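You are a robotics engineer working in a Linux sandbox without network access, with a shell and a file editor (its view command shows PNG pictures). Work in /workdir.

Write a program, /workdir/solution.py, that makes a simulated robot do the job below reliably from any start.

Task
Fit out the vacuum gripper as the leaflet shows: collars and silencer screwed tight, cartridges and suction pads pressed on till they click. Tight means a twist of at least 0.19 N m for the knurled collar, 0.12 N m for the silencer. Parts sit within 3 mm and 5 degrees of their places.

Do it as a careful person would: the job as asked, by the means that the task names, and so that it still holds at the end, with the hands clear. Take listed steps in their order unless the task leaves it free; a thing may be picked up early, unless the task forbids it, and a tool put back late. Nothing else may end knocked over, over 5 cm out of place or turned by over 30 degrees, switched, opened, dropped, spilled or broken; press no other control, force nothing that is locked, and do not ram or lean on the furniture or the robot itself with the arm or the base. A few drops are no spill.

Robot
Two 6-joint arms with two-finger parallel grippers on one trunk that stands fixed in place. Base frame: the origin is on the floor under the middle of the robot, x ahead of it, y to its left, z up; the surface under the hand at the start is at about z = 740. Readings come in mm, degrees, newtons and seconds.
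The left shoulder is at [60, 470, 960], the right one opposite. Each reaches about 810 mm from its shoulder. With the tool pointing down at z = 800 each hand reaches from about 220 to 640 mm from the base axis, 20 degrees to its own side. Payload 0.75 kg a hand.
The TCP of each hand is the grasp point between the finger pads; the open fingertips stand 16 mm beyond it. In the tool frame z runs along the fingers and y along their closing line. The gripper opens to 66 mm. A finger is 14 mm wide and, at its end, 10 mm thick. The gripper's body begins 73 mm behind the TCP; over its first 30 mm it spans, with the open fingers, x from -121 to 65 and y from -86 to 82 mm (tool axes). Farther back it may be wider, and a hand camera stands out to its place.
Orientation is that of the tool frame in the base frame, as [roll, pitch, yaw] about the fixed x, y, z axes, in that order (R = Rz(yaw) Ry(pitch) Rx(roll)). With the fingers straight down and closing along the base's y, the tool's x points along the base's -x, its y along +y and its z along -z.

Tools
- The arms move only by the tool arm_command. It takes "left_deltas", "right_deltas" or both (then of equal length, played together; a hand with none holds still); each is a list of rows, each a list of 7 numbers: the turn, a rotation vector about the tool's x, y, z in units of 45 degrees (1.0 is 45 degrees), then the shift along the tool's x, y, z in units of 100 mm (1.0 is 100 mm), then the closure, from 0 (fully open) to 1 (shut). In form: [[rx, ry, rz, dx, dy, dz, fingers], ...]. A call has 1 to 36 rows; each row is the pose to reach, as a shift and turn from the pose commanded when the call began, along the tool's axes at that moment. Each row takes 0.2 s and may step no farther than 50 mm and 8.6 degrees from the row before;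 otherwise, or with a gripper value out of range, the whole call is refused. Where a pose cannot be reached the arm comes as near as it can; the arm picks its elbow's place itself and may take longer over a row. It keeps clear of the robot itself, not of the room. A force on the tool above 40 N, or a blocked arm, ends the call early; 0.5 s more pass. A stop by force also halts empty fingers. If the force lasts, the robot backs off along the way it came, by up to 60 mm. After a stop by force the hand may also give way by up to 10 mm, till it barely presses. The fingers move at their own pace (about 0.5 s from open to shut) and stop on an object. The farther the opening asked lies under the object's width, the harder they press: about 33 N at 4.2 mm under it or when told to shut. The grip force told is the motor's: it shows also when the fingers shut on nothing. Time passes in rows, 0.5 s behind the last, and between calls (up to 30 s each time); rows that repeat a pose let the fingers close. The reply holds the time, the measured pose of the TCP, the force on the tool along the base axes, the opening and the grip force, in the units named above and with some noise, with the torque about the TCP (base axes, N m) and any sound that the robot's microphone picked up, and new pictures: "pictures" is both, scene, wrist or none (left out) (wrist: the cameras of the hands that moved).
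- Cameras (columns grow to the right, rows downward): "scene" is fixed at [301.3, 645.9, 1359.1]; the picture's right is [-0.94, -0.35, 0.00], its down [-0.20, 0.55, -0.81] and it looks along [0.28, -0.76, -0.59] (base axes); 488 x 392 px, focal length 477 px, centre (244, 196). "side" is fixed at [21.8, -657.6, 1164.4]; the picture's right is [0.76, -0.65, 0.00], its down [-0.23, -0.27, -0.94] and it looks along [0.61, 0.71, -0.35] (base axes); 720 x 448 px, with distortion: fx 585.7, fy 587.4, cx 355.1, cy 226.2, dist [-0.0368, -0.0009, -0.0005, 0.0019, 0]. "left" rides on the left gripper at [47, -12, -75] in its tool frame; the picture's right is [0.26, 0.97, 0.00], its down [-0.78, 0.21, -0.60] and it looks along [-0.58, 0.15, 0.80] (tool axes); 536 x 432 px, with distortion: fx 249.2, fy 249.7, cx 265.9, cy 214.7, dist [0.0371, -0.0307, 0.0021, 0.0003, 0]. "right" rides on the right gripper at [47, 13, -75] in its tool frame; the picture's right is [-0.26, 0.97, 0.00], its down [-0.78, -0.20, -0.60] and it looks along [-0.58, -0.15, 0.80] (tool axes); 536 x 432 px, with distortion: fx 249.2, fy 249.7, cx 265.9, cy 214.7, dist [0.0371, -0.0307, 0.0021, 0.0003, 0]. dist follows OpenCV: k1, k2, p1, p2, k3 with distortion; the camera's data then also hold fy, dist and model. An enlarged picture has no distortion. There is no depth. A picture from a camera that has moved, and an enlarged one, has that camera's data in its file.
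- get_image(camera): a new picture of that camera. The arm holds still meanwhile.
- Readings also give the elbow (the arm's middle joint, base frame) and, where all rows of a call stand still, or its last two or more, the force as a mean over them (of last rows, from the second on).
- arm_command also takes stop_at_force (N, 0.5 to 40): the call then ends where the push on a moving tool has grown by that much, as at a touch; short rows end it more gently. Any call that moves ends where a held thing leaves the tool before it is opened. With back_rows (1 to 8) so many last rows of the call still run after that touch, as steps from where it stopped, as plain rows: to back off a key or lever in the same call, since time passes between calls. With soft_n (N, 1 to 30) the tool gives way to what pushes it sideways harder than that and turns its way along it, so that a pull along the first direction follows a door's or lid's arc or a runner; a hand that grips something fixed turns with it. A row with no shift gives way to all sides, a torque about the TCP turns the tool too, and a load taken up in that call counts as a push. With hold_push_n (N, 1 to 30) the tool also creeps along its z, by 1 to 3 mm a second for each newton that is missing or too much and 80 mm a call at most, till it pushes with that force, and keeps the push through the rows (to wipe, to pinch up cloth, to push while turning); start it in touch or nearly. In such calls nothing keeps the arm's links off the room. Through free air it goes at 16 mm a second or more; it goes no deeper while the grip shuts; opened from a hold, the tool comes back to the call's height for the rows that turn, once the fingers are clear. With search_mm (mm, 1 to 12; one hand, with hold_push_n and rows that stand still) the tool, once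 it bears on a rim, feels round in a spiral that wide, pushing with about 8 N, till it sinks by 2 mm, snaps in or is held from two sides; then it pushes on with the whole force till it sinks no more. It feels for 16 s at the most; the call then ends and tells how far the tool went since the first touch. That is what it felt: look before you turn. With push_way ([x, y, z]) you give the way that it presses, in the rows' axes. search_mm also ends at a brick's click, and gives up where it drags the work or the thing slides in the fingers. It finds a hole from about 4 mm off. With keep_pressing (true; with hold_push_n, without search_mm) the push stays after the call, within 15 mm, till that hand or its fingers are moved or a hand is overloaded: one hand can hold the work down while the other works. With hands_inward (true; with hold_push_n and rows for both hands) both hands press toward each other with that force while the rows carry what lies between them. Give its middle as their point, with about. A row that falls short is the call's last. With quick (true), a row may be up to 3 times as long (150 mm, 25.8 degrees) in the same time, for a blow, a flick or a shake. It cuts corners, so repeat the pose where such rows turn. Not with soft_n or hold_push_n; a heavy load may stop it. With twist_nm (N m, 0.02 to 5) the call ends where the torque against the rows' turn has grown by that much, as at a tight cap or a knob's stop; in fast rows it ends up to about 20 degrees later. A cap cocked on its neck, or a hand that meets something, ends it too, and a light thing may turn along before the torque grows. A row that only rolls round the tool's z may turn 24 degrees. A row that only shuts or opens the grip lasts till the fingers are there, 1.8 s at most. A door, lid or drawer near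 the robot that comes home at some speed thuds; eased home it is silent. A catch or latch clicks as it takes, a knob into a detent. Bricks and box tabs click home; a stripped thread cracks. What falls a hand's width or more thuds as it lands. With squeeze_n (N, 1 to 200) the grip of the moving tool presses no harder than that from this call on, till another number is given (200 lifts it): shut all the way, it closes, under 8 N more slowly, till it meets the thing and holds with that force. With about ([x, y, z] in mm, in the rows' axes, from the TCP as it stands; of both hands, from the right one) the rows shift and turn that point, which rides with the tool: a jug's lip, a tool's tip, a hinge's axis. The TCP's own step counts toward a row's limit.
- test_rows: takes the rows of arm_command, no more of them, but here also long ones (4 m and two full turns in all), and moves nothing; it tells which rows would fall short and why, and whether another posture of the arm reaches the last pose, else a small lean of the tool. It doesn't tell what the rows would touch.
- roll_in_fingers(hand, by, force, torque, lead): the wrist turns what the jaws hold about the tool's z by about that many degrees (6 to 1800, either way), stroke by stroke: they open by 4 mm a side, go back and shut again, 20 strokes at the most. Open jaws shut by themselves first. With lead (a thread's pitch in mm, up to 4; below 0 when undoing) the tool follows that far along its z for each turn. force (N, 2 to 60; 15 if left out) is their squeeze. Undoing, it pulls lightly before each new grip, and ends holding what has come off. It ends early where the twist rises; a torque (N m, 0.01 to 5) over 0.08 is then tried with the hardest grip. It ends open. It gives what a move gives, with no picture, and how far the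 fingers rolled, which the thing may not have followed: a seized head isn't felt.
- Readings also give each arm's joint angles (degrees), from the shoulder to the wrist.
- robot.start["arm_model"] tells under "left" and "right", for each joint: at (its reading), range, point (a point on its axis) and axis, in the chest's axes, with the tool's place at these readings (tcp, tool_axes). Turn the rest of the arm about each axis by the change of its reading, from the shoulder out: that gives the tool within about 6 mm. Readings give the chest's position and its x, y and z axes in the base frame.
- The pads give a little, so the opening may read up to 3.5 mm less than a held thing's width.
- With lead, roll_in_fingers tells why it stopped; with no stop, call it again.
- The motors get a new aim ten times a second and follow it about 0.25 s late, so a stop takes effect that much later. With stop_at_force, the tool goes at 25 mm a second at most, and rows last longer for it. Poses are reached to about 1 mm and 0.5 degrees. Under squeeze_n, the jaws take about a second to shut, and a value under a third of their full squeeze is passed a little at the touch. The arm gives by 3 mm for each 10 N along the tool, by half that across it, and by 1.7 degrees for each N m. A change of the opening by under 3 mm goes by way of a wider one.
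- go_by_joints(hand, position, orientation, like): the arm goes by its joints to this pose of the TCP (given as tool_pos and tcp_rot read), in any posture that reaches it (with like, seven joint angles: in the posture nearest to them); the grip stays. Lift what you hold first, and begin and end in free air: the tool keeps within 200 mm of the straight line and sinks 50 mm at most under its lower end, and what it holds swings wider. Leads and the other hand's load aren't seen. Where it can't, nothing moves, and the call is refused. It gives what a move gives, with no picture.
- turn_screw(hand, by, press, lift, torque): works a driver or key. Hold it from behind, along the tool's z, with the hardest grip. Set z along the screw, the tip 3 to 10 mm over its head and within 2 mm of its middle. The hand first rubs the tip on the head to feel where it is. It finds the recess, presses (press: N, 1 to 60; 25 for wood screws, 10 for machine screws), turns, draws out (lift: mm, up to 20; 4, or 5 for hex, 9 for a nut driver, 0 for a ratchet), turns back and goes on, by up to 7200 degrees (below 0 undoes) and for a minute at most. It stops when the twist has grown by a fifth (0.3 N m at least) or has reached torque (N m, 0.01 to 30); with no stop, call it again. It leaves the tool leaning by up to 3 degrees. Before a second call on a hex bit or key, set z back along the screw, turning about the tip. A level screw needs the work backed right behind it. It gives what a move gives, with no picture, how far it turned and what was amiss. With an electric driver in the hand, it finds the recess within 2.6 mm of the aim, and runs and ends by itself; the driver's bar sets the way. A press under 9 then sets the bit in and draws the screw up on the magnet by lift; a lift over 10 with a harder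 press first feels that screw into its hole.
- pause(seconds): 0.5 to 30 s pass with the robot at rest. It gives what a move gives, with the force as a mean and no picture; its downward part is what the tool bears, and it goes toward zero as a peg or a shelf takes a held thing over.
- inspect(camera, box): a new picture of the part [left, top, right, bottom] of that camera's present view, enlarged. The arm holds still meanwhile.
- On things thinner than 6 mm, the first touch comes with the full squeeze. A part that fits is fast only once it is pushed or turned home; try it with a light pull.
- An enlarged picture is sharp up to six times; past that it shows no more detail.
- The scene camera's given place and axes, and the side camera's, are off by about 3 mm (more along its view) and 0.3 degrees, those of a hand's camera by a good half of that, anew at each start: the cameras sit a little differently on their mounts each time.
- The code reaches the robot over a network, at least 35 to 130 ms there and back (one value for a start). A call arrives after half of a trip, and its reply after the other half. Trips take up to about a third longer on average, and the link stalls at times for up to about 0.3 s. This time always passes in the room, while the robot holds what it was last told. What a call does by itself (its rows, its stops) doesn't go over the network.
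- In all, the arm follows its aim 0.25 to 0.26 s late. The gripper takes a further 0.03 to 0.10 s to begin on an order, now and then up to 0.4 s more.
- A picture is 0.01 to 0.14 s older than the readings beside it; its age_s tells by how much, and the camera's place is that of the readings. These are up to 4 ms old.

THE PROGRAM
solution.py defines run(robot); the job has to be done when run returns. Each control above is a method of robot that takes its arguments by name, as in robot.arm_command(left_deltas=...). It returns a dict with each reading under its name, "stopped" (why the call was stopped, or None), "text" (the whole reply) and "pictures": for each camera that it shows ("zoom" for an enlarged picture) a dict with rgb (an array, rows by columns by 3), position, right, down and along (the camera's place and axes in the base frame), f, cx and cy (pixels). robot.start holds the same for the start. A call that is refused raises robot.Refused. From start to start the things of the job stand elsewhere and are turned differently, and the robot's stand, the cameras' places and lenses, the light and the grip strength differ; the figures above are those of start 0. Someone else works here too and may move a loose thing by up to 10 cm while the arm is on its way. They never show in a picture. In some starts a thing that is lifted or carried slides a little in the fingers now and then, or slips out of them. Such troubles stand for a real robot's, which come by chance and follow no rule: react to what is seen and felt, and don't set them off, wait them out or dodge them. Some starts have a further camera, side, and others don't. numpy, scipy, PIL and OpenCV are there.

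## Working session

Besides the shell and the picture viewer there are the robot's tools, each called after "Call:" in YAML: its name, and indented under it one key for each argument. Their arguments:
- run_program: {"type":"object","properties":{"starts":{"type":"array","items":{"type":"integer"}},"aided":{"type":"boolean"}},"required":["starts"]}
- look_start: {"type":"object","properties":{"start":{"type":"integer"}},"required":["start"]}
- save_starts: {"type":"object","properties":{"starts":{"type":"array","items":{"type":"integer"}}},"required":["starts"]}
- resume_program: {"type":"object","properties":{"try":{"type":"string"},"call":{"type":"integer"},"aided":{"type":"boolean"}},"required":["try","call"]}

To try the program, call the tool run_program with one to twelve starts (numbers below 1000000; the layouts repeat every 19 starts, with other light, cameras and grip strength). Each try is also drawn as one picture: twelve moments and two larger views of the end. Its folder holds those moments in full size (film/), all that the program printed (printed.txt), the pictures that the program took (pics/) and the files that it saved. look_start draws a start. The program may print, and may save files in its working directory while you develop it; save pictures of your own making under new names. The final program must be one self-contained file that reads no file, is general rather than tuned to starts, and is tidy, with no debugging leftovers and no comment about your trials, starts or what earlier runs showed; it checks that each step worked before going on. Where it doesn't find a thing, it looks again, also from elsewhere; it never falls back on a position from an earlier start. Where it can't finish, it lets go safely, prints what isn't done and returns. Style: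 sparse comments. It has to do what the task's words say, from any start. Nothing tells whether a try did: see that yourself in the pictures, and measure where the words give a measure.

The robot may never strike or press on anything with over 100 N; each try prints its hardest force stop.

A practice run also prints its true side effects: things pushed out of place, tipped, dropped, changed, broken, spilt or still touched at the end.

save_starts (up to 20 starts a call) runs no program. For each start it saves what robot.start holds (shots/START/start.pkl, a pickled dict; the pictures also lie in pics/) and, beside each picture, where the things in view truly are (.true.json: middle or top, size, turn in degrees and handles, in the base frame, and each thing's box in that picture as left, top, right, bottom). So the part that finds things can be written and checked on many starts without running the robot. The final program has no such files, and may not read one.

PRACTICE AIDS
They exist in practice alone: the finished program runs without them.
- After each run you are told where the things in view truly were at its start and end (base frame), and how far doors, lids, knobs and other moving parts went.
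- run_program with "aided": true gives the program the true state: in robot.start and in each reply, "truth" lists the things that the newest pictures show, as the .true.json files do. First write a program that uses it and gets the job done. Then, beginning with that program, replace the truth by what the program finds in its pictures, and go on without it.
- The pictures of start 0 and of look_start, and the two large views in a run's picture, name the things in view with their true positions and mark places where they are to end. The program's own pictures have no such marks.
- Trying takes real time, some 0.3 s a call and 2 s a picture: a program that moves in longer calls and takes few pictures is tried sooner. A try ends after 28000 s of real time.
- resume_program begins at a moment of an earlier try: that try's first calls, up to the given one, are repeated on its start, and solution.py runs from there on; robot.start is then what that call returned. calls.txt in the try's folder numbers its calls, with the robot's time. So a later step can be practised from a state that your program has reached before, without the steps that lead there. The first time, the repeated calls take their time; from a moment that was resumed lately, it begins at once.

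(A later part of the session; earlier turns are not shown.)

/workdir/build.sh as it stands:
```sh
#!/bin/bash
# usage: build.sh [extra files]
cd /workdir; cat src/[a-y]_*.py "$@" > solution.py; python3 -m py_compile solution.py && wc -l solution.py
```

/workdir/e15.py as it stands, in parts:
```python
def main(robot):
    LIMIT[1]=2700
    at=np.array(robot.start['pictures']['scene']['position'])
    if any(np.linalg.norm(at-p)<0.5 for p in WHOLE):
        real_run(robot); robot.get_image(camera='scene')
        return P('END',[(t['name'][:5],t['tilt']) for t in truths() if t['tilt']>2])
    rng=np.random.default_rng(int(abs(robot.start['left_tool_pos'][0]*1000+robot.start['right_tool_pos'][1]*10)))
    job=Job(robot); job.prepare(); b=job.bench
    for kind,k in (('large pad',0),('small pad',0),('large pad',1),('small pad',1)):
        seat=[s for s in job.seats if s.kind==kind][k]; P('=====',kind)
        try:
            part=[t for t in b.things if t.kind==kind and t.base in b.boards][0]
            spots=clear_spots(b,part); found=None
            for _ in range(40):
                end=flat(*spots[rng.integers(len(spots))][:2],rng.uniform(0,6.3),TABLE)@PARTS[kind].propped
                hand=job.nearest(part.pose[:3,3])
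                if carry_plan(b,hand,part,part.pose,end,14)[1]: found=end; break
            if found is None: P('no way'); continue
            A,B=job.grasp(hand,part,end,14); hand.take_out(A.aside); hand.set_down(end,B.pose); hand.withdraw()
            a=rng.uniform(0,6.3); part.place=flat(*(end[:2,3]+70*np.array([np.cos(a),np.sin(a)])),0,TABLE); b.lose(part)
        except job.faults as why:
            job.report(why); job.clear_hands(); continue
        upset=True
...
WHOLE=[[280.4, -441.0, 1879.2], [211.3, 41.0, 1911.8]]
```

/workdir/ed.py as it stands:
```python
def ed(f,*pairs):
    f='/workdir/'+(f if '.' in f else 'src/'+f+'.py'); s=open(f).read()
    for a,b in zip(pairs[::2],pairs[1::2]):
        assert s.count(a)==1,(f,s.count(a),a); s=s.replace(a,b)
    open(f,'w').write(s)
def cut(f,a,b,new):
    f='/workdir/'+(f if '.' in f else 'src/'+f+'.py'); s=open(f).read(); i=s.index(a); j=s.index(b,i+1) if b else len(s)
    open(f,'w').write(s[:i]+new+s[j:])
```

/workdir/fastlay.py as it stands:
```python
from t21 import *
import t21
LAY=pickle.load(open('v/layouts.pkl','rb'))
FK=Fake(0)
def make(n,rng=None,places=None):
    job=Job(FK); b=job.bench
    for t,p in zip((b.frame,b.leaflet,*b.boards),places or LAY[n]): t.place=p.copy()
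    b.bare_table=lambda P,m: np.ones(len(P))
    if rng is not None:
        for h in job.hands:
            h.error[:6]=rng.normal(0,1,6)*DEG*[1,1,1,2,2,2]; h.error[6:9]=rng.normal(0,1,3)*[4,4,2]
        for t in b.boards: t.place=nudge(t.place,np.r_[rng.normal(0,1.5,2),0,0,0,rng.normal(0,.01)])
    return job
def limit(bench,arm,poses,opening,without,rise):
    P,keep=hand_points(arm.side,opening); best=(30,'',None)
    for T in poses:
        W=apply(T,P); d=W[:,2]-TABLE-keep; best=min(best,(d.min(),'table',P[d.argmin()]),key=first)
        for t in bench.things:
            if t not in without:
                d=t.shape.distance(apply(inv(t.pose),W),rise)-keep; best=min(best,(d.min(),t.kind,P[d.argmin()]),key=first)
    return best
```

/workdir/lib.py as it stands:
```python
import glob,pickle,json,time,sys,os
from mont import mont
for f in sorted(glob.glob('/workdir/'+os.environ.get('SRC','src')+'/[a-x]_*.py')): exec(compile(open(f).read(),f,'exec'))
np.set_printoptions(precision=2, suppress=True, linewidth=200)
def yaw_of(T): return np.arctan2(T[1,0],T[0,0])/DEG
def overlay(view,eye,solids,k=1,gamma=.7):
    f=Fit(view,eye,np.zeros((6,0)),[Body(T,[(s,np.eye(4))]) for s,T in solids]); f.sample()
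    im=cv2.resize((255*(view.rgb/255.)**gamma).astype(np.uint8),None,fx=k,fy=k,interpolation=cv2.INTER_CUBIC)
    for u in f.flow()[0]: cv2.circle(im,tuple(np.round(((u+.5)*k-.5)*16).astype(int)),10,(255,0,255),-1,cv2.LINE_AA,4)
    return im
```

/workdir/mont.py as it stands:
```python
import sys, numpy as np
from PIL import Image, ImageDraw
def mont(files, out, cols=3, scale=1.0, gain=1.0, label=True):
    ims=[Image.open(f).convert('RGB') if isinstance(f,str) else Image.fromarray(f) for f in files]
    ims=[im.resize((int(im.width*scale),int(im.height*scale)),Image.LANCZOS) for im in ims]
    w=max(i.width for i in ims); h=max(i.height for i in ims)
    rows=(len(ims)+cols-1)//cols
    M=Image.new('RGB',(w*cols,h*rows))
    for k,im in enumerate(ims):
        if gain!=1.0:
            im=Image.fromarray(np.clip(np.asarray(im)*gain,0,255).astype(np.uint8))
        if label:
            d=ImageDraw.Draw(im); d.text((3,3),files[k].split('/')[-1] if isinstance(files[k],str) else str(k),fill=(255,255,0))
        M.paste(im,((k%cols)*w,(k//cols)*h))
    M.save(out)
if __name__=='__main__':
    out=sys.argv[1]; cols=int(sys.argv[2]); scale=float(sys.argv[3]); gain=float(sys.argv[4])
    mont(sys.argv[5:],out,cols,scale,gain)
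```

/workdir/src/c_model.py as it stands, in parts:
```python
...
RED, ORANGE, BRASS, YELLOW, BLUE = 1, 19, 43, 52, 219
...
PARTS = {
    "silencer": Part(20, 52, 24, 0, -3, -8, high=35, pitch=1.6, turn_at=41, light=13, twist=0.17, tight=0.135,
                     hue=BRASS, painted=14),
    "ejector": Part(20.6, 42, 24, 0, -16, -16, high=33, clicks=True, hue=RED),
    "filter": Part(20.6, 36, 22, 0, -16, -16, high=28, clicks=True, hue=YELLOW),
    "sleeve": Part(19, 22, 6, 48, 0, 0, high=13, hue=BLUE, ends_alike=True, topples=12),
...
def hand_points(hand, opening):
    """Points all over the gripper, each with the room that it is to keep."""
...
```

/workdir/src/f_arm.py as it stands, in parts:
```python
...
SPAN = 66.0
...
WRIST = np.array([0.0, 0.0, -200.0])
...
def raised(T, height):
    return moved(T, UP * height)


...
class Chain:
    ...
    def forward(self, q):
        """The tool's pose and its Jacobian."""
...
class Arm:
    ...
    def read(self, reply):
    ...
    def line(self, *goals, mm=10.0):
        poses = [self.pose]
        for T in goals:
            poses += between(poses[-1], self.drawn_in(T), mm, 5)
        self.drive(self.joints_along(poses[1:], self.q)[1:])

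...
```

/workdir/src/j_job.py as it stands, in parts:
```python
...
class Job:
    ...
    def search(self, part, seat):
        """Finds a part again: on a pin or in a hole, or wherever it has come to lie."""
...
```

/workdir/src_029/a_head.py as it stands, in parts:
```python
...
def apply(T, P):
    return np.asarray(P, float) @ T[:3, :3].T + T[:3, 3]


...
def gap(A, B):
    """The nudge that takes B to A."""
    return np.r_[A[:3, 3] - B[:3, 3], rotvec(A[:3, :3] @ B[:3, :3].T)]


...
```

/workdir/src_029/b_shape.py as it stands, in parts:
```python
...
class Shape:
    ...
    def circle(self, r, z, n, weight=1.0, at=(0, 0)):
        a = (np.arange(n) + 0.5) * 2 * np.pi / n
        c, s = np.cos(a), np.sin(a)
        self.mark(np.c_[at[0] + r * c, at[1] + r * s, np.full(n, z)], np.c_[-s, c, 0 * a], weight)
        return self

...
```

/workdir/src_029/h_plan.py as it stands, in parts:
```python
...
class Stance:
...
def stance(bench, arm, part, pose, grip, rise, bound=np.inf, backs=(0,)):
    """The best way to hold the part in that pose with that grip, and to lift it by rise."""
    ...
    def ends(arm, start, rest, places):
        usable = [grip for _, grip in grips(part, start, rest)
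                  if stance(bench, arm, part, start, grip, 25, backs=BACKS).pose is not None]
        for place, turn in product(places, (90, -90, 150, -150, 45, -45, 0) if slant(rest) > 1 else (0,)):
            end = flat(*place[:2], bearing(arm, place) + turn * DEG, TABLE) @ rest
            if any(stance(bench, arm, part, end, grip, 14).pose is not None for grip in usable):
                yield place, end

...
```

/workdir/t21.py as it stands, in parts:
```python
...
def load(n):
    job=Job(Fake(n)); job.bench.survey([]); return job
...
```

```bash
cd /workdir; cat > t64.py <<'EOF'
from lib import *
import re
D=[]
for s in (0,7):
    m,L,_,E=pickle.load(open(f'runs/031_start{s}/log.pkl','rb')); st=E[0]
    for side,poses,q,t in pickle.load(open(f'runs/031_start{s}/probe.pkl','rb')):
        g=re.search(r"\(row (\d+): the arm would meet the robot's body; short by ([\d.]+)",t)
        if g: k=int(g[1])-1; D.append((side,raised(poses[k],float(g[2])),k,q))
        elif 'every row' in t: D.append((side,poses[-1],-1,q))
print(len(D),sum(d[2]>=0 for d in D))
import matplotlib; matplotlib.use('Agg'); import matplotlib.pyplot as plt
f,a=plt.subplots(1,3,figsize=(18,7))
for side,T,k,q in D:
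    w=apply(T,WRIST); c='r' if k>0 else 'g' if k<0 else 'k'
    a[0].plot(w[0],w[2],c+'.')
    P=apply(T,hand_points(side,50)[0]); 
    d=np.hypot(np.maximum(P[:,0]-100,0),np.maximum(P[:,2]-900,0)); p=P[d.argmin()]
    a[1].plot(p[0],p[2],c+'.'); a[2].plot(p[0],p[1],c+'.')
for x in a: x.grid()
plt.tight_layout(); plt.savefig('v/trunk.png',dpi=70)
pickle.dump(D,open('trunk.pkl','wb'))
EOF
python3 t64.py
```

```text
421 128Traceback (most recent call last):
  File "/workdir/t64.py", line 11, in <module>
    import matplotlib; matplotlib.use('Agg'); import matplotlib.pyplot as plt
    ^^^^^^^^^^^^^^^^^
ModuleNotFoundError: No module named 'matplotlib'
```

View /workdir/v/trunk.png

```text
The path /workdir/v/trunk.png does not exist. Please provide a valid path.
```

```bash
cd /workdir; python3 - <<'EOF'
s=open('t64.py').read(); s=s[:s.index('import matplotlib')]+'''
im=np.full((700,1400,3),255,np.uint8)
def dot(x,y,c): cv2.circle(im,(int(x),int(y)),3,c,-1)
for x in range(100,280,20):
    for o in (0,700): cv2.line(im,(o+(x-100)*4,0),(o+(x-100)*4,700),(220,220,220)); cv2.putText(im,str(x),(o+(x-100)*4,690),0,.4,(0,0,0))
for z in range(820,1100,20): cv2.line(im,(0,int((1100-z)*2.4)),(1400,int((1100-z)*2.4)),(220,220,220)); cv2.putText(im,str(z),(0,int((1100-z)*2.4)),0,.4,(0,0,0))
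for side,T,k,q in D:
    w=apply(T,WRIST); c=(0,0,255) if k>0 else (0,160,0) if k<0 else (0,0,0)
    dot((w[0]-100)*4,(1100-w[2])*2.4,c)
    P=apply(T,hand_points(side,50)[0]); 
    d=np.hypot(np.maximum(P[:,0]-100,0),np.maximum(P[:,2]-900,0)); p=P[d.argmin()]
    dot(700+(p[0]-100)*4,(1100-p[2])*2.4,c)
cv2.imwrite('v/trunk.png',im)
pickle.dump(D,open('trunk.pkl','wb'))
'''
open('t64.py','w').write(s)
EOF
python3 t64.py
```

```text
421 128
```

View /workdir/v/trunk.png

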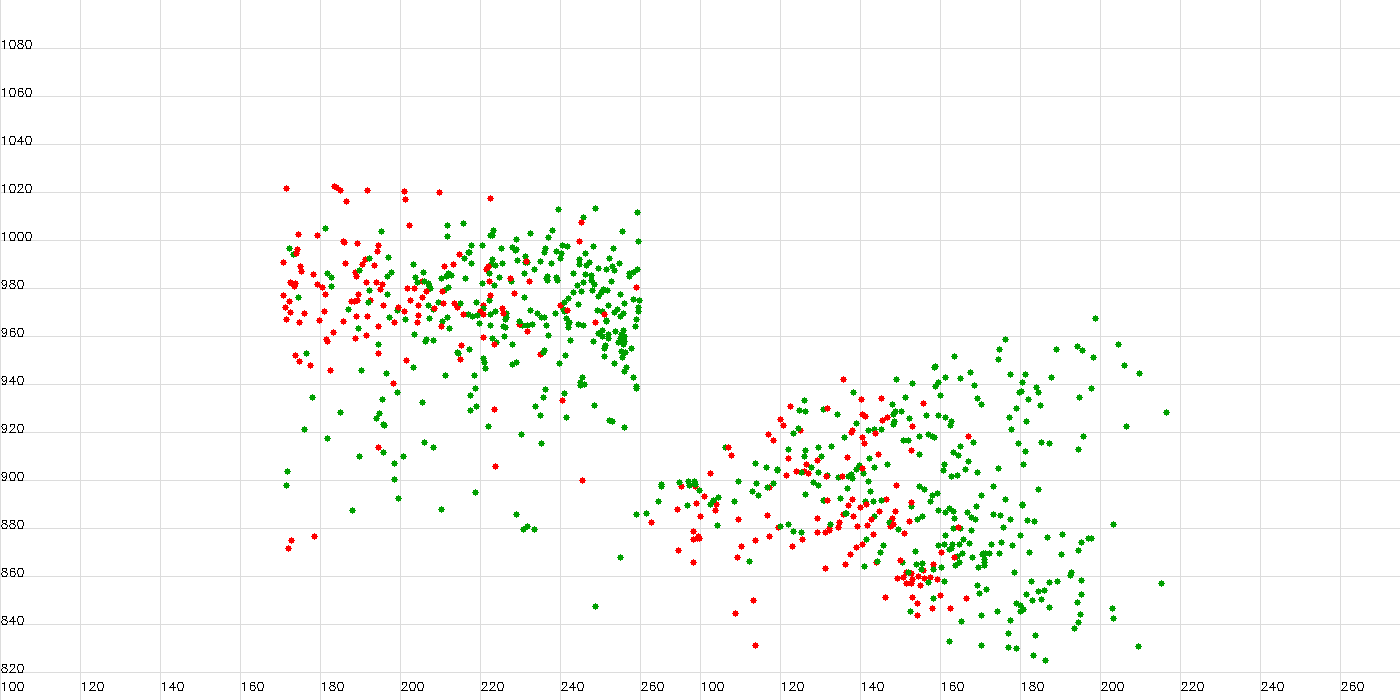

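```bash
cd /workdir; cat > t65.py <<'EOF'
from lib import *
from scipy.optimize import least_squares
D=pickle.load(open('trunk.pkl','rb'))
T=np.array([d[1] for d in D]); red=np.array([d[2]>0 for d in D]); ok=np.array([d[2]<0 for d in D]); sg=np.array([1 if d[0]=='right' else -1 for d in D])
print(red.sum(),ok.sum())
def dist(x,K):
    X,Z=x[:2]; out=[]
    for k in range(K):
        c=x[2+4*k:5+4*k]; r=x[5+4*k]
        for m in (1,-1):
            p=T[:,:3,:3]@(c*[1,m,1])+T[:,:3,3]
            a,b=p[:,0]-X,p[:,2]-Z
            out.append(np.hypot(np.maximum(a,0),np.maximum(b,0))+np.minimum(np.maximum(a,b),0)-r)
    return np.array(out)
def res(x,K):
    d=dist(x,K).min(0); return np.r_[d[red],np.minimum(d[ok]+4,0)]
rng=np.random.default_rng(0)
for K in (1,2,3):
    best=None
    for _ in range(40):
        x0=np.r_[rng.uniform(60,140),rng.uniform(760,960),np.c_[rng.uniform(-110,50,K),rng.uniform(0,60,K),rng.uniform(-200,-60,K),rng.uniform(20,70,K)].ravel()]
        s=least_squares(res,x0,args=(K,),loss='soft_l1',f_scale=3,max_nfev=150)
        if best is None or s.cost<best.cost: best=s
    d=dist(best.x,K); print(K,best.cost,best.x.round(),np.percentile(d.min(0)[red],[0,5,25,50,75,95,100]),np.sort(d.min(0)[ok])[:8],np.bincount(d.argmin(0)[red]))
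EOF
python3 t65.py
```

```text
128 293
1 2728.0178919111313 [  67.  779.   -8.   13. -105.  191.] [-22.35 -12.73  -3.12   0.62   7.57  25.93  45.52] [-20.35 -14.99 -14.66 -13.01 -12.47 -11.65 -11.3  -10.21] [55 73]
2 1010.5728775934067 [ 151.  814.    0.   26.  -84.   85. -103.   -0. -120.   52.] [-7.56 -5.85 -2.38 -0.03  3.39 13.78 29.29] [-8.6  -8.48 -7.11 -6.58 -6.38 -6.16 -5.58 -5.22] [40 48 19 21]
3 410.2298266849668 [ 160.  817.   -0.   24.  -32.   58.   -1.   27. -100.   79.  -99.    0. -117.   47.] [-12.69  -3.47  -1.37  -0.25   1.93   5.14  12.82] [-7.9  -7.21 -6.05 -4.87 -4.64 -4.42 -4.23 -4.06] [17 19 21 30 23 18]
```

```bash
cd /workdir; cat > t66.py <<'EOF'
from lib import *
from scipy.optimize import least_squares
D=pickle.load(open('trunk.pkl','rb'))
T=np.array([d[1] for d in D]); red=np.array([d[2]>0 for d in D]); ok=np.array([d[2]<0 for d in D])
for zmin in (-250,-150):
    W=[]
    for d in D:
        P=hand_points(d[0],66.)[0]; P=P[P[:,2]>zmin]; W.append(apply(d[1],P)[:,[0,2]])
    W=np.array(W)
    def dist(x):
        a=W-x[:2]; return (np.linalg.norm(np.maximum(a,0),axis=2)+np.minimum(a.max(2),0)).min(1)-x[2]
    def res(x): d=dist(x); return np.r_[d[red],np.minimum(d[ok]+4,0)]
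    s=min((least_squares(res,x0,loss='soft_l1',f_scale=3) for x0 in ([150,820,20],[120,860,20],[100,800,60])),key=lambda s:s.cost)
    d=dist(s.x); print(s.cost,s.x,np.percentile(d[red],[0,5,25,50,75,95,100]),np.sort(d[ok])[:8])
def dist(x,K):
    X,Z=x[:2]; out=[]
    for k in range(K):
        c=x[2+4*k:5+4*k]; r=x[5+4*k]
        for m in (1,-1):
            p=T[:,:3,:3]@(c*[1,m,1])+T[:,:3,3]
            a,b=p[:,0]-X,p[:,2]-Z
            out.append(np.hypot(np.maximum(a,0),np.maximum(b,0))+np.minimum(np.maximum(a,b),0)-r)
    return np.array(out)
def res(x,K):
    d=dist(x,K).min(0); return np.r_[d[red],np.minimum(d[ok]+4,0)]
rng=np.random.default_rng(0); x=np.array([160,817,0,24,-32,58,0,27,-100,79,-99,0,-117,47.])
for K in (4,5):
    best=min((least_squares(res,np.r_[x,rng.uniform(-110,60),rng.uniform(0,60),rng.uniform(-200,-40),rng.uniform(40,70)],args=(K,),loss='soft_l1',f_scale=3,max_nfev=150) for _ in range(40)),key=lambda s:s.cost); x=best.x
    d=dist(best.x,K); print(K,best.cost,best.x.round(),np.percentile(d.min(0)[red],[0,5,25,50,75,95,100]),np.sort(d.min(0)[ok])[:8],np.bincount(d.argmin(0)[red]))
EOF
python3 t66.py; cat t60.py
```

```text
547.4089083295594 [ 1399.6   2053.59 -1224.1 ] [-13.44  -5.24  -1.51  -0.08   2.25   5.93   8.91] [-17.2  -12.44  -6.94  -5.1   -4.75  -4.21  -3.58  -3.35]
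572.7341050350655 [183.74 837.05  -7.61] [-6.12 -4.84 -1.61  0.08  2.08  6.09 24.52] [-17.82 -13.06  -7.56  -5.38  -5.06  -4.2   -4.16  -3.34]
4 278.6161001261422 [ 170.  826.   -1.   28.  -37.   44.    1.   35.  -93.   57.  -99.   -0. -112.   34.    2.    8. -194.   41.] [-6.24 -3.24 -1.38  0.    1.25  3.57 13.31] [-4.96 -4.93 -4.25 -3.81 -3.56 -3.33 -3.13 -2.2 ] [17 18 20 29 19 22  2  1]
5 203.70515140082196 [ 169.  825.   -1.   30.  -36.   44.    0.   43.  -91.   52.  -99.    0. -112.   35.    1.    8. -180.   42.   20.   -2.  -94.   56.] [-4.09 -3.17 -1.1   0.    1.05  3.97  5.83] [-6.44 -5.18 -4.87 -4.79 -4.67 -4.22 -4.19 -3.74] [16 18 19 27 22 19  2  1  2  2]
from fastlay import *
def play(job,k):
    b=job.bench; out=[]
    for seat in job.seats[:7+k]:
        spec=PARTS[seat.kind]
        part=next(t for t in b.things if t.kind==seat.kind and t.base is not b.frame)
        part.base=b.frame; part.place=flat(*seat.at,0,TOP+spec.home); seat.part=part
    seat=job.seats[7+k]; spec=PARTS['collar']
    part=next(t for t in b.things if t.kind=='collar' and t.base is not b.frame)
    b.things.remove(part); b.put(part,b.frame.pose@flat(*seat.at,0,TOP+22)@spec.upside_down); s=''
    try:
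        for _ in range(8):
            t0=time.process_time(); hand,part,spot=job.route(seat); end,rise=seat.goal(spot)
            c,A,B=carry_plan(b,hand,part,part.pose,end,rise)
            s+=' %s%s %.0f>%.0f c%.0f %s %.0fs;'%('' if part.kind=='collar' else part.kind,hand.side[0],tl(A.pose),tl(B.pose),c,'' if spot is None else '%s/%.0f'%(spot[:2,3].round(),np.arccos(spot[2,2])/DEG),time.process_time()-t0)
            if spot is None: break
            b.things.remove(part); b.put(part,flat(*spot[:2,3],0,TABLE) if standing(spot) else spot)
    except Trouble as e: s+=' FAIL '+str(e)
    return s
rng=np.random.default_rng(int(sys.argv[1]))
for n in map(int,sys.argv[2:]):
    for k in range(4): print(n,k,play(make(n,rng),k),flush=True)
```

```bash
cd /workdir; cat > p2.py <<'EOF'
from ed import ed
ed('c_model','clicks=True, hue=ORANGE, slope=19)','clicks=True, hue=ORANGE)')
ed('f_arm','''TRUNK = 195.0
''','''TRUNK = 195.0
STAND_FRONT, STAND_TOP = 185.0, 840.0
''',
'''        """Whether T is reached with the wrist bent, clear of the trunk, and the joints clear of their ends."""''',
'''        """Whether T is reached with the wrist bent, clear of trunk and stand, and the joints clear of their ends."""''',
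'''        free = abs(q[:, None] - self.chain.range).min()
''','''        x, _, z = apply(self.chain.forward(q)[0], hand_points(self.side, SPAN)[0]).T
        if ((x < STAND_FRONT) & (z < STAND_TOP)).any():
            return False
        free = abs(q[:, None] - self.chain.range).min()
''')
ed('g_bench','self.fumbles, self.searches, self.either_end = 0, 0, False','self.fumbles, self.searches, self.either_end = [], 0, False')
ed('h_plan','''            cost = effort + 0.4 * max(stretch - 572, 0) + 0.5 * back
''','''            cost = effort + 0.4 * max(stretch - 572, 0) + 0.5 * back + 15 * sum(alike(T, F) for F in part.fumbles)
''','4 * part.fumbles * max','4 * len(part.fumbles) * max',
'''def tip_depth(''','''def alike(A, B):
    return np.linalg.norm(gap(A, B) * [1, 1, 1, 150, 150, 150]) < 35


def tip_depth(''')
ed('i_hand','part.fumbles += 1','part.fumbles.append(stance.pose)','self.clicked, part.fumbles = False, 0','self.clicked, part.fumbles = False, []')
EOF
python3 p2.py; grep -n fumbles src/*; cat t57.py fastlay.py
```

```text
src/g_bench.py:8:        self.fumbles, self.searches, self.either_end = [], 0, False
src/h_plan.py:106:            cost = effort + 0.4 * max(stretch - 572, 0) + 0.5 * back + 15 * sum(alike(T, F) for F in part.fumbles)
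src/h_plan.py:112:                cost += 2 * max(3 - spare, 0) + 4 * len(part.fumbles) * max(8 - spare, 0)
src/i_hand.py:117:        part.fumbles.append(stance.pose)
src/i_hand.py:129:        self.clicked, part.fumbles = False, []
from fastlay import *
def play(job,upto=99):
    b=job.bench; out=[]
    for seat in job.seats[:upto]:
        spec=PARTS[seat.kind]; s=seat.kind[:3]+' '
        try:
            for _ in range(10):
                if seat.part: break
                hand,part,spot=job.route(seat)
                end,rise=seat.goal(spot)
                c,A,B=carry_plan(b,hand,part,part.pose,end,rise); s+='%s%s%.0f%s%s'%('' if part.kind==seat.kind else '<%s>'%part.kind,hand.side[0],tl(A.pose),'*' if A.aside.any() else '','H' if spec.high and part.kind==seat.kind and A.point[2]>spec.high-.5 else '')
                if spot is None: part.base=b.frame; part.place=flat(*seat.at,0,TOP+spec.rest); seat.part=part
                else: part.base=None; part.place=spot; s+='()'
            if not seat.part: s+=' LOOP'
            elif spec.pitch:
                pt=apply(seat.part.pose,UP*spec.turn_at); (c,T,half,op),h=min(((screw_plan(b,h,seat.part,pt),h) for h in job.hands),key=lambda p:p[0][0]); s+=' S%s%.0f%s'%(h.side[0],tl(T),'' if half==140 else '/%d'%half)
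        except Exception as e: s+=' FAIL '+str(e)
        out.append(s)
    return '|'.join(out)
if __name__=='__main__':
    rng=np.random.default_rng(int(sys.argv[1])); upto=int(sys.argv[2])
    for n in map(int,sys.argv[3:]):
        t0=time.process_time(); s=play(make(n,rng),upto); print(n,'%.0fs'%(time.process_time()-t0),s,flush=True)
from t21 import *
import t21
LAY=pickle.load(open('v/layouts.pkl','rb'))
FK=Fake(0)
def make(n,rng=None,places=None):
    job=Job(FK); b=job.bench
    for t,p in zip((b.frame,b.leaflet,*b.boards),places or LAY[n]): t.place=p.copy()
    b.bare_table=lambda P,m: np.ones(len(P))
    if rng is not None:
        for h in job.hands:
            h.error[:6]=rng.normal(0,1,6)*DEG*[1,1,1,2,2,2]; h.error[6:9]=rng.normal(0,1,3)*[4,4,2]
        for t in b.boards: t.place=nudge(t.place,np.r_[rng.normal(0,1.5,2),0,0,0,rng.normal(0,.01)])
    return job
def limit(bench,arm,poses,opening,without,rise):
    P,keep=hand_points(arm.side,opening); best=(30,'',None)
    for T in poses:
        W=apply(T,P); d=W[:,2]-TABLE-keep; best=min(best,(d.min(),'table',P[d.argmin()]),key=first)
        for t in bench.things:
            if t not in without:
                d=t.shape.distance(apply(inv(t.pose),W),rise)-keep; best=min(best,(d.min(),t.kind,P[d.argmin()]),key=first)
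    return best
```

```bash
cd /workdir; export OMP_NUM_THREADS=1; (SRC=src_029 python3 t57.py 1 99 $(seq 0 18) > o1.txt &  python3 t57.py 1 99 $(seq 0 18) > o2.txt; wait); diff <(cut -d' ' -f1,3- o1.txt) <(cut -d' ' -f1,3- o2.txt); wc -l o1.txt o2.txt; grep -c "FAIL\|LOOP" o1.txt o2.txt
```

```text
Still running in the background as job /tmp/bash_jobs.1000/c5650f0d93ca (pid 4989).
```

```bash
cd /workdir; cat o1.txt | cut -c1-200; echo; cat o2.txt | cut -c1-200; ps aux | grep t57 | head
```

```text
0 100s sil r27 Sl18|eje r12()l12|fil r18|sle l18|sle l12|sle l18()r21|sle l30|col l18 Sl13|col l0 Sl0|col l0()r21 Sr17|col l30 Sr0|lar r0()l18|lar r6()l0|sma r21|sma r3
1 19s sil r18 Sl0|eje r21|fil r12|sle l0|sle l0|sle l30|sle l15|col l0 Sl0|col l0 Sl0|col l30 Sr0|col l15 Sr0|lar r0()l0|lar r27|sma r3|sma r9
2 76s sil r30 Sl15|eje r33()l9|fil r24|sle l15|sle l0|sle l12()r24|sle l27|col l15 Sl10|col l0 Sl0|col l0()r24 Sr20|col l27 Sr0|lar r0()l15|lar r9()l0|sma r24|sma r6
3 83s sil r30 Sl15|eje r30()l9|fil r21|sle l15|sle l0|sle l0()r24|sle l27|col l15 Sl10|col l0 Sl0|col l0()r24 Sr19|col l27 Sr0|lar r0()l15|lar r39|sma r24|sma r9
4 78s sil r0 Sr0|eje r0|fil r0|sle l12|sle l0|sle l0()r0|sle l0()r0|col l12 Sl9|col l0 Sl0|col r15 Sr0|col r30 Sr0|lar r18|lar r3|sma r0|sma r0
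5 113s sil r27 Sl18|eje r27()l12|fil r18|sle l18|sle l3|sle l3()r21|sle l30|col l18 Sl13|col l0 Sl0|col l0()r24 Sr19|col l30 Sr0|lar r0()l18|lar r9()l0|sma r24|sma r3

0 95s sil r27 Sl18|eje r12()l12|fil r18|sle l18|sle l12|sle l18()r21|sle l30|col l18 Sl13|col l0 Sl0|col l0()r21 Sr17|col l30 Sr0|lar r0()l18|lar r6()l0|sma r21|sma r3
1 23s sil r18 Sl0|eje r21|fil r12|sle l0|sle l0|sle l30|sle l15|col l0 Sl0|col l0 Sl0|col l30 Sr0|col l15 Sr0|lar r0()l0|lar r27|sma r3|sma r9
2 81s sil r30 Sl15|eje r33()l9|fil r24|sle l15|sle l0|sle l12()r24|sle l27|col l15 Sl10|col l0 Sl0|col l0()r24 Sr20|col l27 Sr0|lar r0()l15|lar r9()l0|sma r24|sma r6
3 85s sil r30 Sl15|eje r30()l9|fil r21|sle l15|sle l0|sle l0()r24|sle l27|col l15 Sl10|col l0 Sl0|col l0()r24 Sr19|col l27 Sr0|lar r0()l15|lar r39|sma r24|sma r9
4 80s sil r0 Sr0|eje r0|fil r0|sle l12|sle l0|sle l0()r0|sle l0()r0|col l12 Sl9|col l0 Sl0|col r15 Sr0|col r30 Sr0|lar r18|lar r3|sma r0|sma r0
5 115s sil r27 Sl18|eje r27()l12|fil r18|sle l18|sle l3|sle l3()r21|sle l30|col l18 Sl13|col l0 Sl0|col l0()r24 Sr19|col l30 Sr0|lar r0()l18|lar r9()l0|sma r24|sma r3
agent     5016  0.0  0.0   4320  2676 ?        S    02:14   0:00 grep t57
```

```bash
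kill -- -$(cat /tmp/bash_jobs.1000/c5650f0d93ca/pid); cd /workdir; export OMP_NUM_THREADS=1; (SRC=src_029 timeout 400 python3 t57.py 1 99 7 15 12 > o1.txt &  timeout 400 python3 t57.py 1 99 7 15 12 > o2.txt; wait); cat o1.txt; echo; cat o2.txt
```

```text
7 66s sil r0 Sr0|eje r3|fil r0|sle l0|sle l0|sle l0()r0|sle l21|col l0 Sl0|col l0 Sl0|col l33 Sr0|col l21 Sr0|lar r21|lar r9|sma r0|sma r0
15 97s sil r0 Sr0|eje r0|fil r0|sle r9|sle l0|sle r18|sle l0()r0|col r0 Sr0|col l0 Sl0|col r18 Sr0|col l0()r3 Sr0|lar r0|lar r0|sma r0|sma r0
12 27s sil r33 Sl0|eje r21()l0|fil r24|sle l0|sle l0|sle l9|sle l12|col l0 Sl0|col l0 Sl0|col l9 Sl3|col l0 Sl0|lar r0()l0|lar r6()l0|sma r24|sma r9

7 88s sil r0 Sr0|eje r3|fil r0|sle l0|sle l0|sle l0()r0|sle l21|col l0 Sl0|col l0 Sl0|col l33 Sr0|col l21 Sr0|lar r21|lar r9|sma r0|sma r0
15 204s sil r0 Sr0|eje r0|fil r0|sle r9|sle l0|sle r18|sle r30|col r0 Sr0|col l0 Sl0|col r12 Sr0|col r36 Sr0|lar r0|lar r0|sma r0|sma r0
12 25s sil r33 Sl0|eje r21()l0|fil r24|sle l0|sle l0|sle l9|sle l12|col l0 Sl0|col l0 Sl0|col l9 Sl3|col l0 Sl0|lar r0()l0|lar r6()l0|sma r24|sma r9
```

```bash
cd /workdir; python3 - <<'EOF'
from ed import ed
ed('e15.py','''    if any(np.linalg.norm(at-p)<0.5 for p in WHOLE):''','''    if not any(np.linalg.norm(at-p)<0.5 for p in WHOLE):''',
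'@PARTS[kind].propped','@(PARTS[kind].propped if PARTS[kind].slope else PARTS[kind].lying)')
import json,glob
w=[json.load(open(glob.glob(f'/workdir/runs/*_start{n}/pics/000_scene.json')[-1]))['position'] for n in (7,12,15,1)]
open('/workdir/e15.py','a').write('WHOLE=%r\n'%w); print(w)
EOF
./build.sh dev.py e15.py
```

```text
[[549.3, -244.4, 1707.6], [182.4, -96.2, 1782.9], [597.9, -185.3, 1803.0], [450.6, -117.2, 1782.4]]
2103 solution.py
```

Call:
run_program:
  starts: [7,12,15,1,72,64,69]
  aided: true

```text
start 7: the program ran to its end; ended at 401 s after 166 calls; force stops 0; side effects: none; picture: runs/032_start7/film.png
truly, at the start (base frame, mm): spacer sleeve middle [515.0, 130.0, 765.0], turned 61.0 degrees; spacer sleeve middle [486.0, 78.0, 765.0], turned 61.0 degrees; spacer sleeve middle [466.0, 157.0, 765.0], turned 61.0 degrees; spacer sleeve middle [437.0, 105.0, 765.0], turned 61.0 degrees; knurled collar middle [417.0, 184.0, 760.0], turned 61.0 degrees; large suction pad middle [429.0, -185.0, 772.0], turned 107.0 degrees; knurled collar middle [388.0, 132.0, 760.0], turned 61.0 degrees; large suction pad middle [379.0, -276.0, 772.0], turned 107.0 degrees; knurled collar middle [368.0, 212.0, 760.0], turned 61.0 degrees; small suction pad middle [450.0, -254.0, 772.0], turned 107.0 degrees; knurled collar middle [339.0, 159.0, 760.0], turned 61.0 degrees; small suction pad middle [358.0, -207.0, 772.0], turned 107.0 degrees; silencer middle [519.0, -195.0, 784.0], turned 107.0 degrees; ejector cartridge middle [505.0, -149.0, 771.0], turned 107.0 degrees; filter cartridge middle [534.0, -241.0, 768.0], turned 107.0 degrees; sleeve board middle [427.0, 145.0, 750.0], turned -119.0 degrees
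truly, at the end (base frame, mm): spacer sleeve middle [515.0, 130.0, 765.0], turned 61.0 degrees; spacer sleeve middle [486.0, 78.0, 765.0], turned 61.0 degrees; spacer sleeve middle [466.0, 157.0, 765.0], turned 61.0 degrees; spacer sleeve middle [437.0, 105.0, 765.0], turned 61.0 degrees; knurled collar middle [417.0, 184.0, 760.0], turned 61.0 degrees; large suction pad middle [483.0, -59.0, 758.0], turned 60.0 degrees; knurled collar middle [388.0, 132.0, 760.0], turned 61.0 degrees; large suction pad middle [509.0, 240.0, 758.0], turned -111.0 degrees; knurled collar middle [368.0, 212.0, 760.0], turned 61.0 degrees; small suction pad middle [450.0, -254.0, 772.0], turned 107.0 degrees; knurled collar middle [339.0, 159.0, 760.0], turned 61.0 degrees; small suction pad middle [358.0, -207.0, 772.0], turned 107.0 degrees; silencer middle [519.0, -195.0, 784.0], turned 107.0 degrees; ejector cartridge middle [505.0, -149.0, 771.0], turned 107.0 degrees; filter cartridge middle [533.0, -241.0, 768.0], turned 107.0 degrees; brown mailer front wall middle [256.0, -720.0, 741.0], turned to 0.0 degrees (shut 90.0, open 0.0)
truly, parts that move: brown mailer front wall turns from 90 (shut) to 0 (open) degrees: 0 at the start, 0 to 0 on the way, 0 at the end

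start 12: the program ran to its end; ended at 393 s after 178 calls; force stops 0; side effects: none; picture: runs/032_start12/film.png
truly, at the start (base frame, mm): spacer sleeve middle [546.0, 281.0, 765.0], turned 69.0 degrees; spacer sleeve middle [525.0, 225.0, 765.0], turned 69.0 degrees; spacer sleeve middle [493.0, 301.0, 765.0], turned 69.0 degrees; spacer sleeve middle [472.0, 244.0, 765.0], turned 69.0 degrees; knurled collar middle [441.0, 320.0, 760.0], turned 69.0 degrees; large suction pad middle [514.0, -95.0, 772.0], turned 67.0 degrees; knurled collar middle [420.0, 264.0, 760.0], turned 69.0 degrees; large suction pad middle [418.0, -133.0, 772.0], turned 67.0 degrees; knurled collar middle [388.0, 340.0, 760.0], turned 69.0 degrees; small suction pad middle [486.0, -162.0, 772.0], turned 67.0 degrees; knurled collar middle [367.0, 284.0, 760.0], turned 69.0 degrees; small suction pad middle [445.0, -67.0, 772.0], turned 67.0 degrees; silencer middle [577.0, -161.0, 784.0], turned 67.0 degrees; ejector cartridge middle [596.0, -116.0, 771.0], turned 67.0 degrees; filter cartridge middle [559.0, -205.0, 768.0], turned 67.0 degrees; sleeve board middle [457.0, 282.0, 750.0], turned -111.0 degrees
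truly, at the end (base frame, mm): spacer sleeve middle [546.0, 281.0, 765.0], turned 69.0 degrees; spacer sleeve middle [525.0, 225.0, 765.0], turned 69.0 degrees; spacer sleeve middle [493.0, 301.0, 765.0], turned 69.0 degrees; spacer sleeve middle [472.0, 244.0, 765.0], turned 69.0 degrees; knurled collar middle [441.0, 320.0, 760.0], turned 69.0 degrees; large suction pad middle [530.0, 389.0, 758.0], turned -94.0 degrees; knurled collar middle [420.0, 264.0, 760.0], turned 69.0 degrees; large suction pad middle [351.0, -59.0, 758.0], turned 159.0 degrees; knurled collar middle [388.0, 340.0, 760.0], turned 69.0 degrees; small suction pad middle [486.0, -162.0, 772.0], turned 68.0 degrees; knurled collar middle [367.0, 284.0, 760.0], turned 69.0 degrees; small suction pad middle [444.0, -67.0, 772.0], turned 68.0 degrees; silencer middle [577.0, -161.0, 784.0], turned 68.0 degrees; ejector cartridge middle [595.0, -116.0, 771.0], turned 68.0 degrees; filter cartridge middle [559.0, -205.0, 768.0], turned 68.0 degrees; brown mailer right front ear middle [307.0, -675.0, 741.0], turned to -0.0 degrees (shut 90.0, open 0.0)
truly, parts that move: brown mailer right front ear turns from 90 (shut) to 0 (open) degrees: -0 at the start, -0 to -0 on the way, -0 at the end

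start 15: the program ran to its end; ended at 770 s after 339 calls; force stops 0; side effects: none; picture: runs/032_start15/film.png
truly, at the start (base frame, mm): spacer sleeve middle [455.0, 96.0, 765.0], turned 92.0 degrees; spacer sleeve middle [457.0, 36.0, 765.0], turned 92.0 degrees; spacer sleeve middle [399.0, 94.0, 765.0], turned 92.0 degrees; spacer sleeve middle [401.0, 34.0, 765.0], turned 92.0 degrees; knurled collar middle [343.0, 92.0, 760.0], turned 92.0 degrees; large suction pad middle [417.0, -293.0, 772.0], turned 112.0 degrees; knurled collar middle [345.0, 32.0, 760.0], turned 92.0 degrees; large suction pad middle [376.0, -388.0, 772.0], turned 112.0 degrees; knurled collar middle [287.0, 90.0, 760.0], turned 92.0 degrees; small suction pad middle [445.0, -360.0, 772.0], turned 112.0 degrees; knurled collar middle [289.0, 30.0, 760.0], turned 92.0 degrees; small suction pad middle [349.0, -321.0, 772.0], turned 112.0 degrees; silencer middle [509.0, -295.0, 784.0], turned 112.0 degrees; ejector cartridge middle [491.0, -250.0, 771.0], turned 112.0 degrees; filter cartridge middle [527.0, -339.0, 768.0], turned 112.0 degrees; sleeve board middle [372.0, 63.0, 750.0], turned -88.0 degrees
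truly, at the end (base frame, mm): spacer sleeve middle [455.0, 96.0, 765.0], turned 92.0 degrees; spacer sleeve middle [457.0, 36.0, 765.0], turned 92.0 degrees; spacer sleeve middle [399.0, 94.0, 765.0], turned 92.0 degrees; spacer sleeve middle [401.0, 34.0, 765.0], turned 92.0 degrees; knurled collar middle [343.0, 92.0, 760.0], turned 92.0 degrees; large suction pad middle [540.0, -9.0, 758.0], turned 45.0 degrees; knurled collar middle [345.0, 32.0, 760.0], turned 92.0 degrees; large suction pad middle [482.0, -157.0, 758.0], turned -179.0 degrees; knurled collar middle [287.0, 90.0, 760.0], turned 92.0 degrees; small suction pad middle [289.0, -265.0, 754.0], turned -15.0 degrees; knurled collar middle [289.0, 30.0, 760.0], turned 92.0 degrees; small suction pad middle [482.0, -69.0, 758.0], turned -179.0 degrees; silencer middle [508.0, -294.0, 784.0], turned 113.0 degrees; ejector cartridge middle [489.0, -250.0, 771.0], turned 113.0 degrees; filter cartridge middle [526.0, -338.0, 768.0], turned 113.0 degrees; brown mailer left front ear middle [257.0, -715.0, 741.0], turned to -0.0 degrees (shut 90.0, open 0.0)
truly, parts that move: brown mailer left front ear turns from 90 (shut) to 0 (open) degrees: -0 at the start, -0 to -0 on the way, -0 at the end

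start 1: the program ran to its end; ended at 669 s after 320 calls; force stops 0; side effects: none; picture: runs/032_start1/film.png
truly, at the start (base frame, mm): spacer sleeve middle [592.0, 151.0, 765.0], turned 58.0 degrees; spacer sleeve middle [560.0, 100.0, 765.0], turned 58.0 degrees; spacer sleeve middle [544.0, 180.0, 765.0], turned 58.0 degrees; spacer sleeve middle [512.0, 129.0, 765.0], turned 58.0 degrees; knurled collar middle [497.0, 210.0, 760.0], turned 58.0 degrees; large suction pad middle [494.0, -101.0, 772.0], turned 100.0 degrees; knurled collar middle [465.0, 159.0, 760.0], turned 58.0 degrees; large suction pad middle [434.0, -185.0, 772.0], turned 100.0 degrees; knurled collar middle [449.0, 240.0, 760.0], turned 58.0 degrees; small suction pad middle [507.0, -172.0, 772.0], turned 100.0 degrees; knurled collar middle [417.0, 189.0, 760.0], turned 58.0 degrees; small suction pad middle [421.0, -114.0, 772.0], turned 100.0 degrees; silencer middle [583.0, -122.0, 784.0], turned 100.0 degrees; ejector cartridge middle [575.0, -75.0, 771.0], turned 100.0 degrees; filter cartridge middle [591.0, -169.0, 768.0], turned 100.0 degrees; pad board middle [504.0, -136.0, 753.0], turned -80.0 degrees
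truly, at the end (base frame, mm): spacer sleeve middle [592.0, 151.0, 765.0], turned 58.0 degrees; spacer sleeve middle [560.0, 100.0, 765.0], turned 58.0 degrees; spacer sleeve middle [544.0, 180.0, 765.0], turned 58.0 degrees; spacer sleeve middle [512.0, 129.0, 765.0], turned 58.0 degrees; knurled collar middle [497.0, 210.0, 760.0], turned 58.0 degrees; large suction pad middle [530.0, 292.0, 758.0], turned -128.0 degrees; knurled collar middle [465.0, 159.0, 760.0], turned 58.0 degrees; large suction pad middle [351.0, -217.0, 758.0], turned 144.0 degrees; knurled collar middle [449.0, 240.0, 760.0], turned 58.0 degrees; small suction pad middle [299.0, 40.0, 754.0], turned -29.0 degrees; knurled collar middle [417.0, 189.0, 760.0], turned 58.0 degrees; small suction pad middle [559.0, -250.0, 758.0], turned 55.0 degrees; silencer middle [582.0, -122.0, 784.0], turned 100.0 degrees; ejector cartridge middle [574.0, -75.0, 771.0], turned 100.0 degrees; filter cartridge middle [591.0, -169.0, 768.0], turned 100.0 degrees
truly, parts that move: brown mailer front wall turns from 90 (shut) to 0 (open) degrees: 0 at the start, 0 to 0 on the way, 0 at the end

start 72: the program ran to its end; ended at 1500 s after 886 calls; force stops 0; side effects: none; picture: runs/032_start72/film.png
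truly, at the start (base frame, mm): spacer sleeve middle [455.0, 96.0, 765.0], turned 92.0 degrees; spacer sleeve middle [457.0, 36.0, 765.0], turned 92.0 degrees; spacer sleeve middle [399.0, 94.0, 765.0], turned 92.0 degrees; spacer sleeve middle [401.0, 34.0, 765.0], turned 92.0 degrees; knurled collar middle [343.0, 92.0, 760.0], turned 92.0 degrees; large suction pad middle [417.0, -293.0, 772.0], turned 112.0 degrees; knurled collar middle [345.0, 32.0, 760.0], turned 92.0 degrees; large suction pad middle [376.0, -388.0, 772.0], turned 112.0 degrees; knurled collar middle [287.0, 90.0, 760.0], turned 92.0 degrees; small suction pad middle [445.0, -360.0, 772.0], turned 112.0 degrees; knurled collar middle [289.0, 30.0, 760.0], turned 92.0 degrees; small suction pad middle [349.0, -322.0, 772.0], turned 112.0 degrees; silencer middle [509.0, -295.0, 784.0], turned 112.0 degrees; ejector cartridge middle [491.0, -250.0, 771.0], turned 112.0 degrees; filter cartridge middle [527.0, -339.0, 768.0], turned 112.0 degrees; sleeve board middle [372.0, 63.0, 750.0], turned -88.0 degrees
truly, at the end (base frame, mm): spacer sleeve middle [310.0, -42.0, 815.0], turned 72.0 degrees; spacer sleeve middle [410.0, -217.0, 815.0], turned 83.0 degrees; spacer sleeve middle [310.0, -218.0, 815.0], turned 91.0 degrees; spacer sleeve middle [410.0, -42.0, 815.0], turned 73.0 degrees; knurled collar middle [310.0, -42.0, 832.0], turned 86.0 degrees; large suction pad middle [310.0, -42.0, 858.0], turned 106.0 degrees; knurled collar middle [410.0, -218.0, 832.0], turned 0.0 degrees; large suction pad middle [411.0, -42.0, 858.0], turned 148.0 degrees; knurled collar middle [310.0, -218.0, 832.0], turned 58.0 degrees; small suction pad middle [310.0, -218.0, 858.0], turned 141.0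 degrees; knurled collar middle [410.0, -42.0, 832.0], turned 60.0 degrees; small suction pad middle [410.0, -218.0, 858.0], turned 120.0 degrees; silencer middle [360.0, -130.0, 822.0], turned 143.0 degrees; ejector cartridge middle [361.0, -86.0, 810.0], turned 137.0 degrees; filter cartridge middle [360.0, -174.0, 806.0], turned 158.0 degrees; brown mailer left front ear middle [257.0, -715.0, 741.0], turned to -0.0 degrees (shut 90.0, open 0.0)
truly, parts that move: brown mailer left front ear turns from 90 (shut) to 0 (open) degrees: -0 at the start, -0 to -0 on the way, -0 at the end

start 64: the program ran to its end; ended at 1534 s after 846 calls; force stops 0; side effects: none; picture: runs/032_start64/film.png
truly, at the start (base frame, mm): spacer sleeve middle [515.0, 130.0, 765.0], turned 61.0 degrees; spacer sleeve middle [486.0, 77.0, 765.0], turned 61.0 degrees; spacer sleeve middle [466.0, 157.0, 765.0], turned 61.0 degrees; spacer sleeve middle [437.0, 105.0, 765.0], turned 61.0 degrees; knurled collar middle [417.0, 184.0, 760.0], turned 61.0 degrees; large suction pad middle [429.0, -185.0, 772.0], turned 107.0 degrees; knurled collar middle [388.0, 132.0, 760.0], turned 61.0 degrees; large suction pad middle [379.0, -276.0, 772.0], turned 107.0 degrees; knurled collar middle [368.0, 211.0, 760.0], turned 61.0 degrees; small suction pad middle [450.0, -254.0, 772.0], turned 107.0 degrees; knurled collar middle [339.0, 159.0, 760.0], turned 61.0 degrees; small suction pad middle [358.0, -207.0, 772.0], turned 107.0 degrees; silencer middle [519.0, -195.0, 784.0], turned 107.0 degrees; ejector cartridge middle [505.0, -149.0, 771.0], turned 107.0 degrees; filter cartridge middle [533.0, -241.0, 768.0], turned 107.0 degrees; sleeve board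 middle [427.0, 144.0, 750.0], turned -119.0 degrees
truly, at the end (base frame, mm): spacer sleeve middle [310.0, 58.0, 815.0], turned 39.0 degrees; spacer sleeve middle [310.0, -118.0, 815.0], turned 92.0 degrees; spacer sleeve middle [410.0, 58.0, 815.0], turned 51.0 degrees; spacer sleeve middle [410.0, -118.0, 815.0], turned -158.0 degrees; knurled collar middle [310.0, -118.0, 832.0], turned -8.0 degrees; large suction pad middle [410.0, 59.0, 858.0], turned 118.0 degrees; knurled collar middle [410.0, -118.0, 832.0], turned 68.0 degrees; large suction pad middle [310.0, 58.0, 858.0], turned 141.0 degrees; knurled collar middle [310.0, 58.0, 832.0], turned 32.0 degrees; small suction pad middle [410.0, -118.0, 858.0], turned 124.0 degrees; knurled collar middle [410.0, 58.0, 832.0], turned 50.0 degrees; small suction pad middle [310.0, -118.0, 858.0], turned 136.0 degrees; silencer middle [360.0, -30.0, 822.0], turned 140.0 degrees; ejector cartridge middle [360.0, 14.0, 809.0], turned 130.0 degrees; filter cartridge middle [360.0, -74.0, 807.0], turned 142.0 degrees; brown mailer front wall middle [255.0, -720.0, 741.0], turned to 0.0 degrees (shut 90.0, open 0.0)
truly, parts that move: brown mailer front wall turns from 90 (shut) to 0 (open) degrees: 0 at the start, 0 to 0 on the way, 0 at the end; brown mailer back wall turns from 90 (shut) to 0 (open) degrees: -0 at the start, -0 to -0 on the way, -0 at the end; brown mailer right front ear turns from 90 (shut) to 0 (open) degrees: -0 at the start, -0 to -0 on the way, -0 at the end

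start 69: the program ran to its end; ended at 1957 s after 1137 calls; force stops 0; side effects: none; picture: runs/032_start69/film.png
truly, at the start (base frame, mm): spacer sleeve middle [546.0, 281.0, 765.0], turned 69.0 degrees; spacer sleeve middle [524.0, 225.0, 765.0], turned 69.0 degrees; spacer sleeve middle [493.0, 301.0, 765.0], turned 69.0 degrees; spacer sleeve middle [472.0, 245.0, 765.0], turned 69.0 degrees; knurled collar middle [441.0, 321.0, 760.0], turned 69.0 degrees; large suction pad middle [514.0, -95.0, 772.0], turned 67.0 degrees; knurled collar middle [420.0, 264.0, 760.0], turned 69.0 degrees; large suction pad middle [418.0, -133.0, 772.0], turned 67.0 degrees; knurled collar middle [388.0, 340.0, 760.0], turned 69.0 degrees; small suction pad middle [486.0, -161.0, 772.0], turned 67.0 degrees; knurled collar middle [367.0, 284.0, 760.0], turned 69.0 degrees; small suction pad middle [445.0, -66.0, 772.0], turned 67.0 degrees; silencer middle [577.0, -160.0, 784.0], turned 67.0 degrees; ejector cartridge middle [596.0, -116.0, 771.0], turned 67.0 degrees; filter cartridge middle [559.0, -205.0, 768.0], turned 67.0 degrees; pad board middle [504.0, -130.0, 753.0], turned -113.0 degrees
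truly, at the end (base frame, mm): spacer sleeve middle [360.0, 209.0, 815.0], turned 47.0 degrees; spacer sleeve middle [460.0, 208.0, 815.0], turned 70.0 degrees; spacer sleeve middle [460.0, 32.0, 815.0], turned 67.0 degrees; spacer sleeve middle [360.0, 32.0, 815.0], turned 122.0 degrees; knurled collar middle [360.0, 208.0, 832.0], turned 17.0 degrees; large suction pad middle [513.0, -95.0, 772.0], turned 68.0 degrees; knurled collar middle [360.0, 32.0, 832.0], turned 89.0 degrees; large suction pad middle [360.0, 208.0, 858.0], turned 167.0 degrees; knurled collar middle [460.0, 208.0, 832.0], turned 48.0 degrees; small suction pad middle [460.0, 32.0, 858.0], turned 81.0 degrees; knurled collar middle [460.0, 32.0, 832.0], turned 19.0 degrees; small suction pad middle [361.0, 32.0, 858.0], turned 80.0 degrees; silencer middle [410.0, 120.0, 822.0], turned 82.0 degrees; ejector cartridge middle [410.0, 164.0, 809.0], turned 118.0 degrees; filter cartridge middle [410.0, 76.0, 806.0], turned 95.0 degrees; brown mailer right front ear middle [307.0, -675.0, 741.0], turned to -0.0 degrees (shut 90.0, open 0.0)
truly, parts that move: brown mailer right front ear turns from 90 (shut) to 0 (open) degrees: -0 at the start, -0 to -0 on the way, -0 at the end
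```

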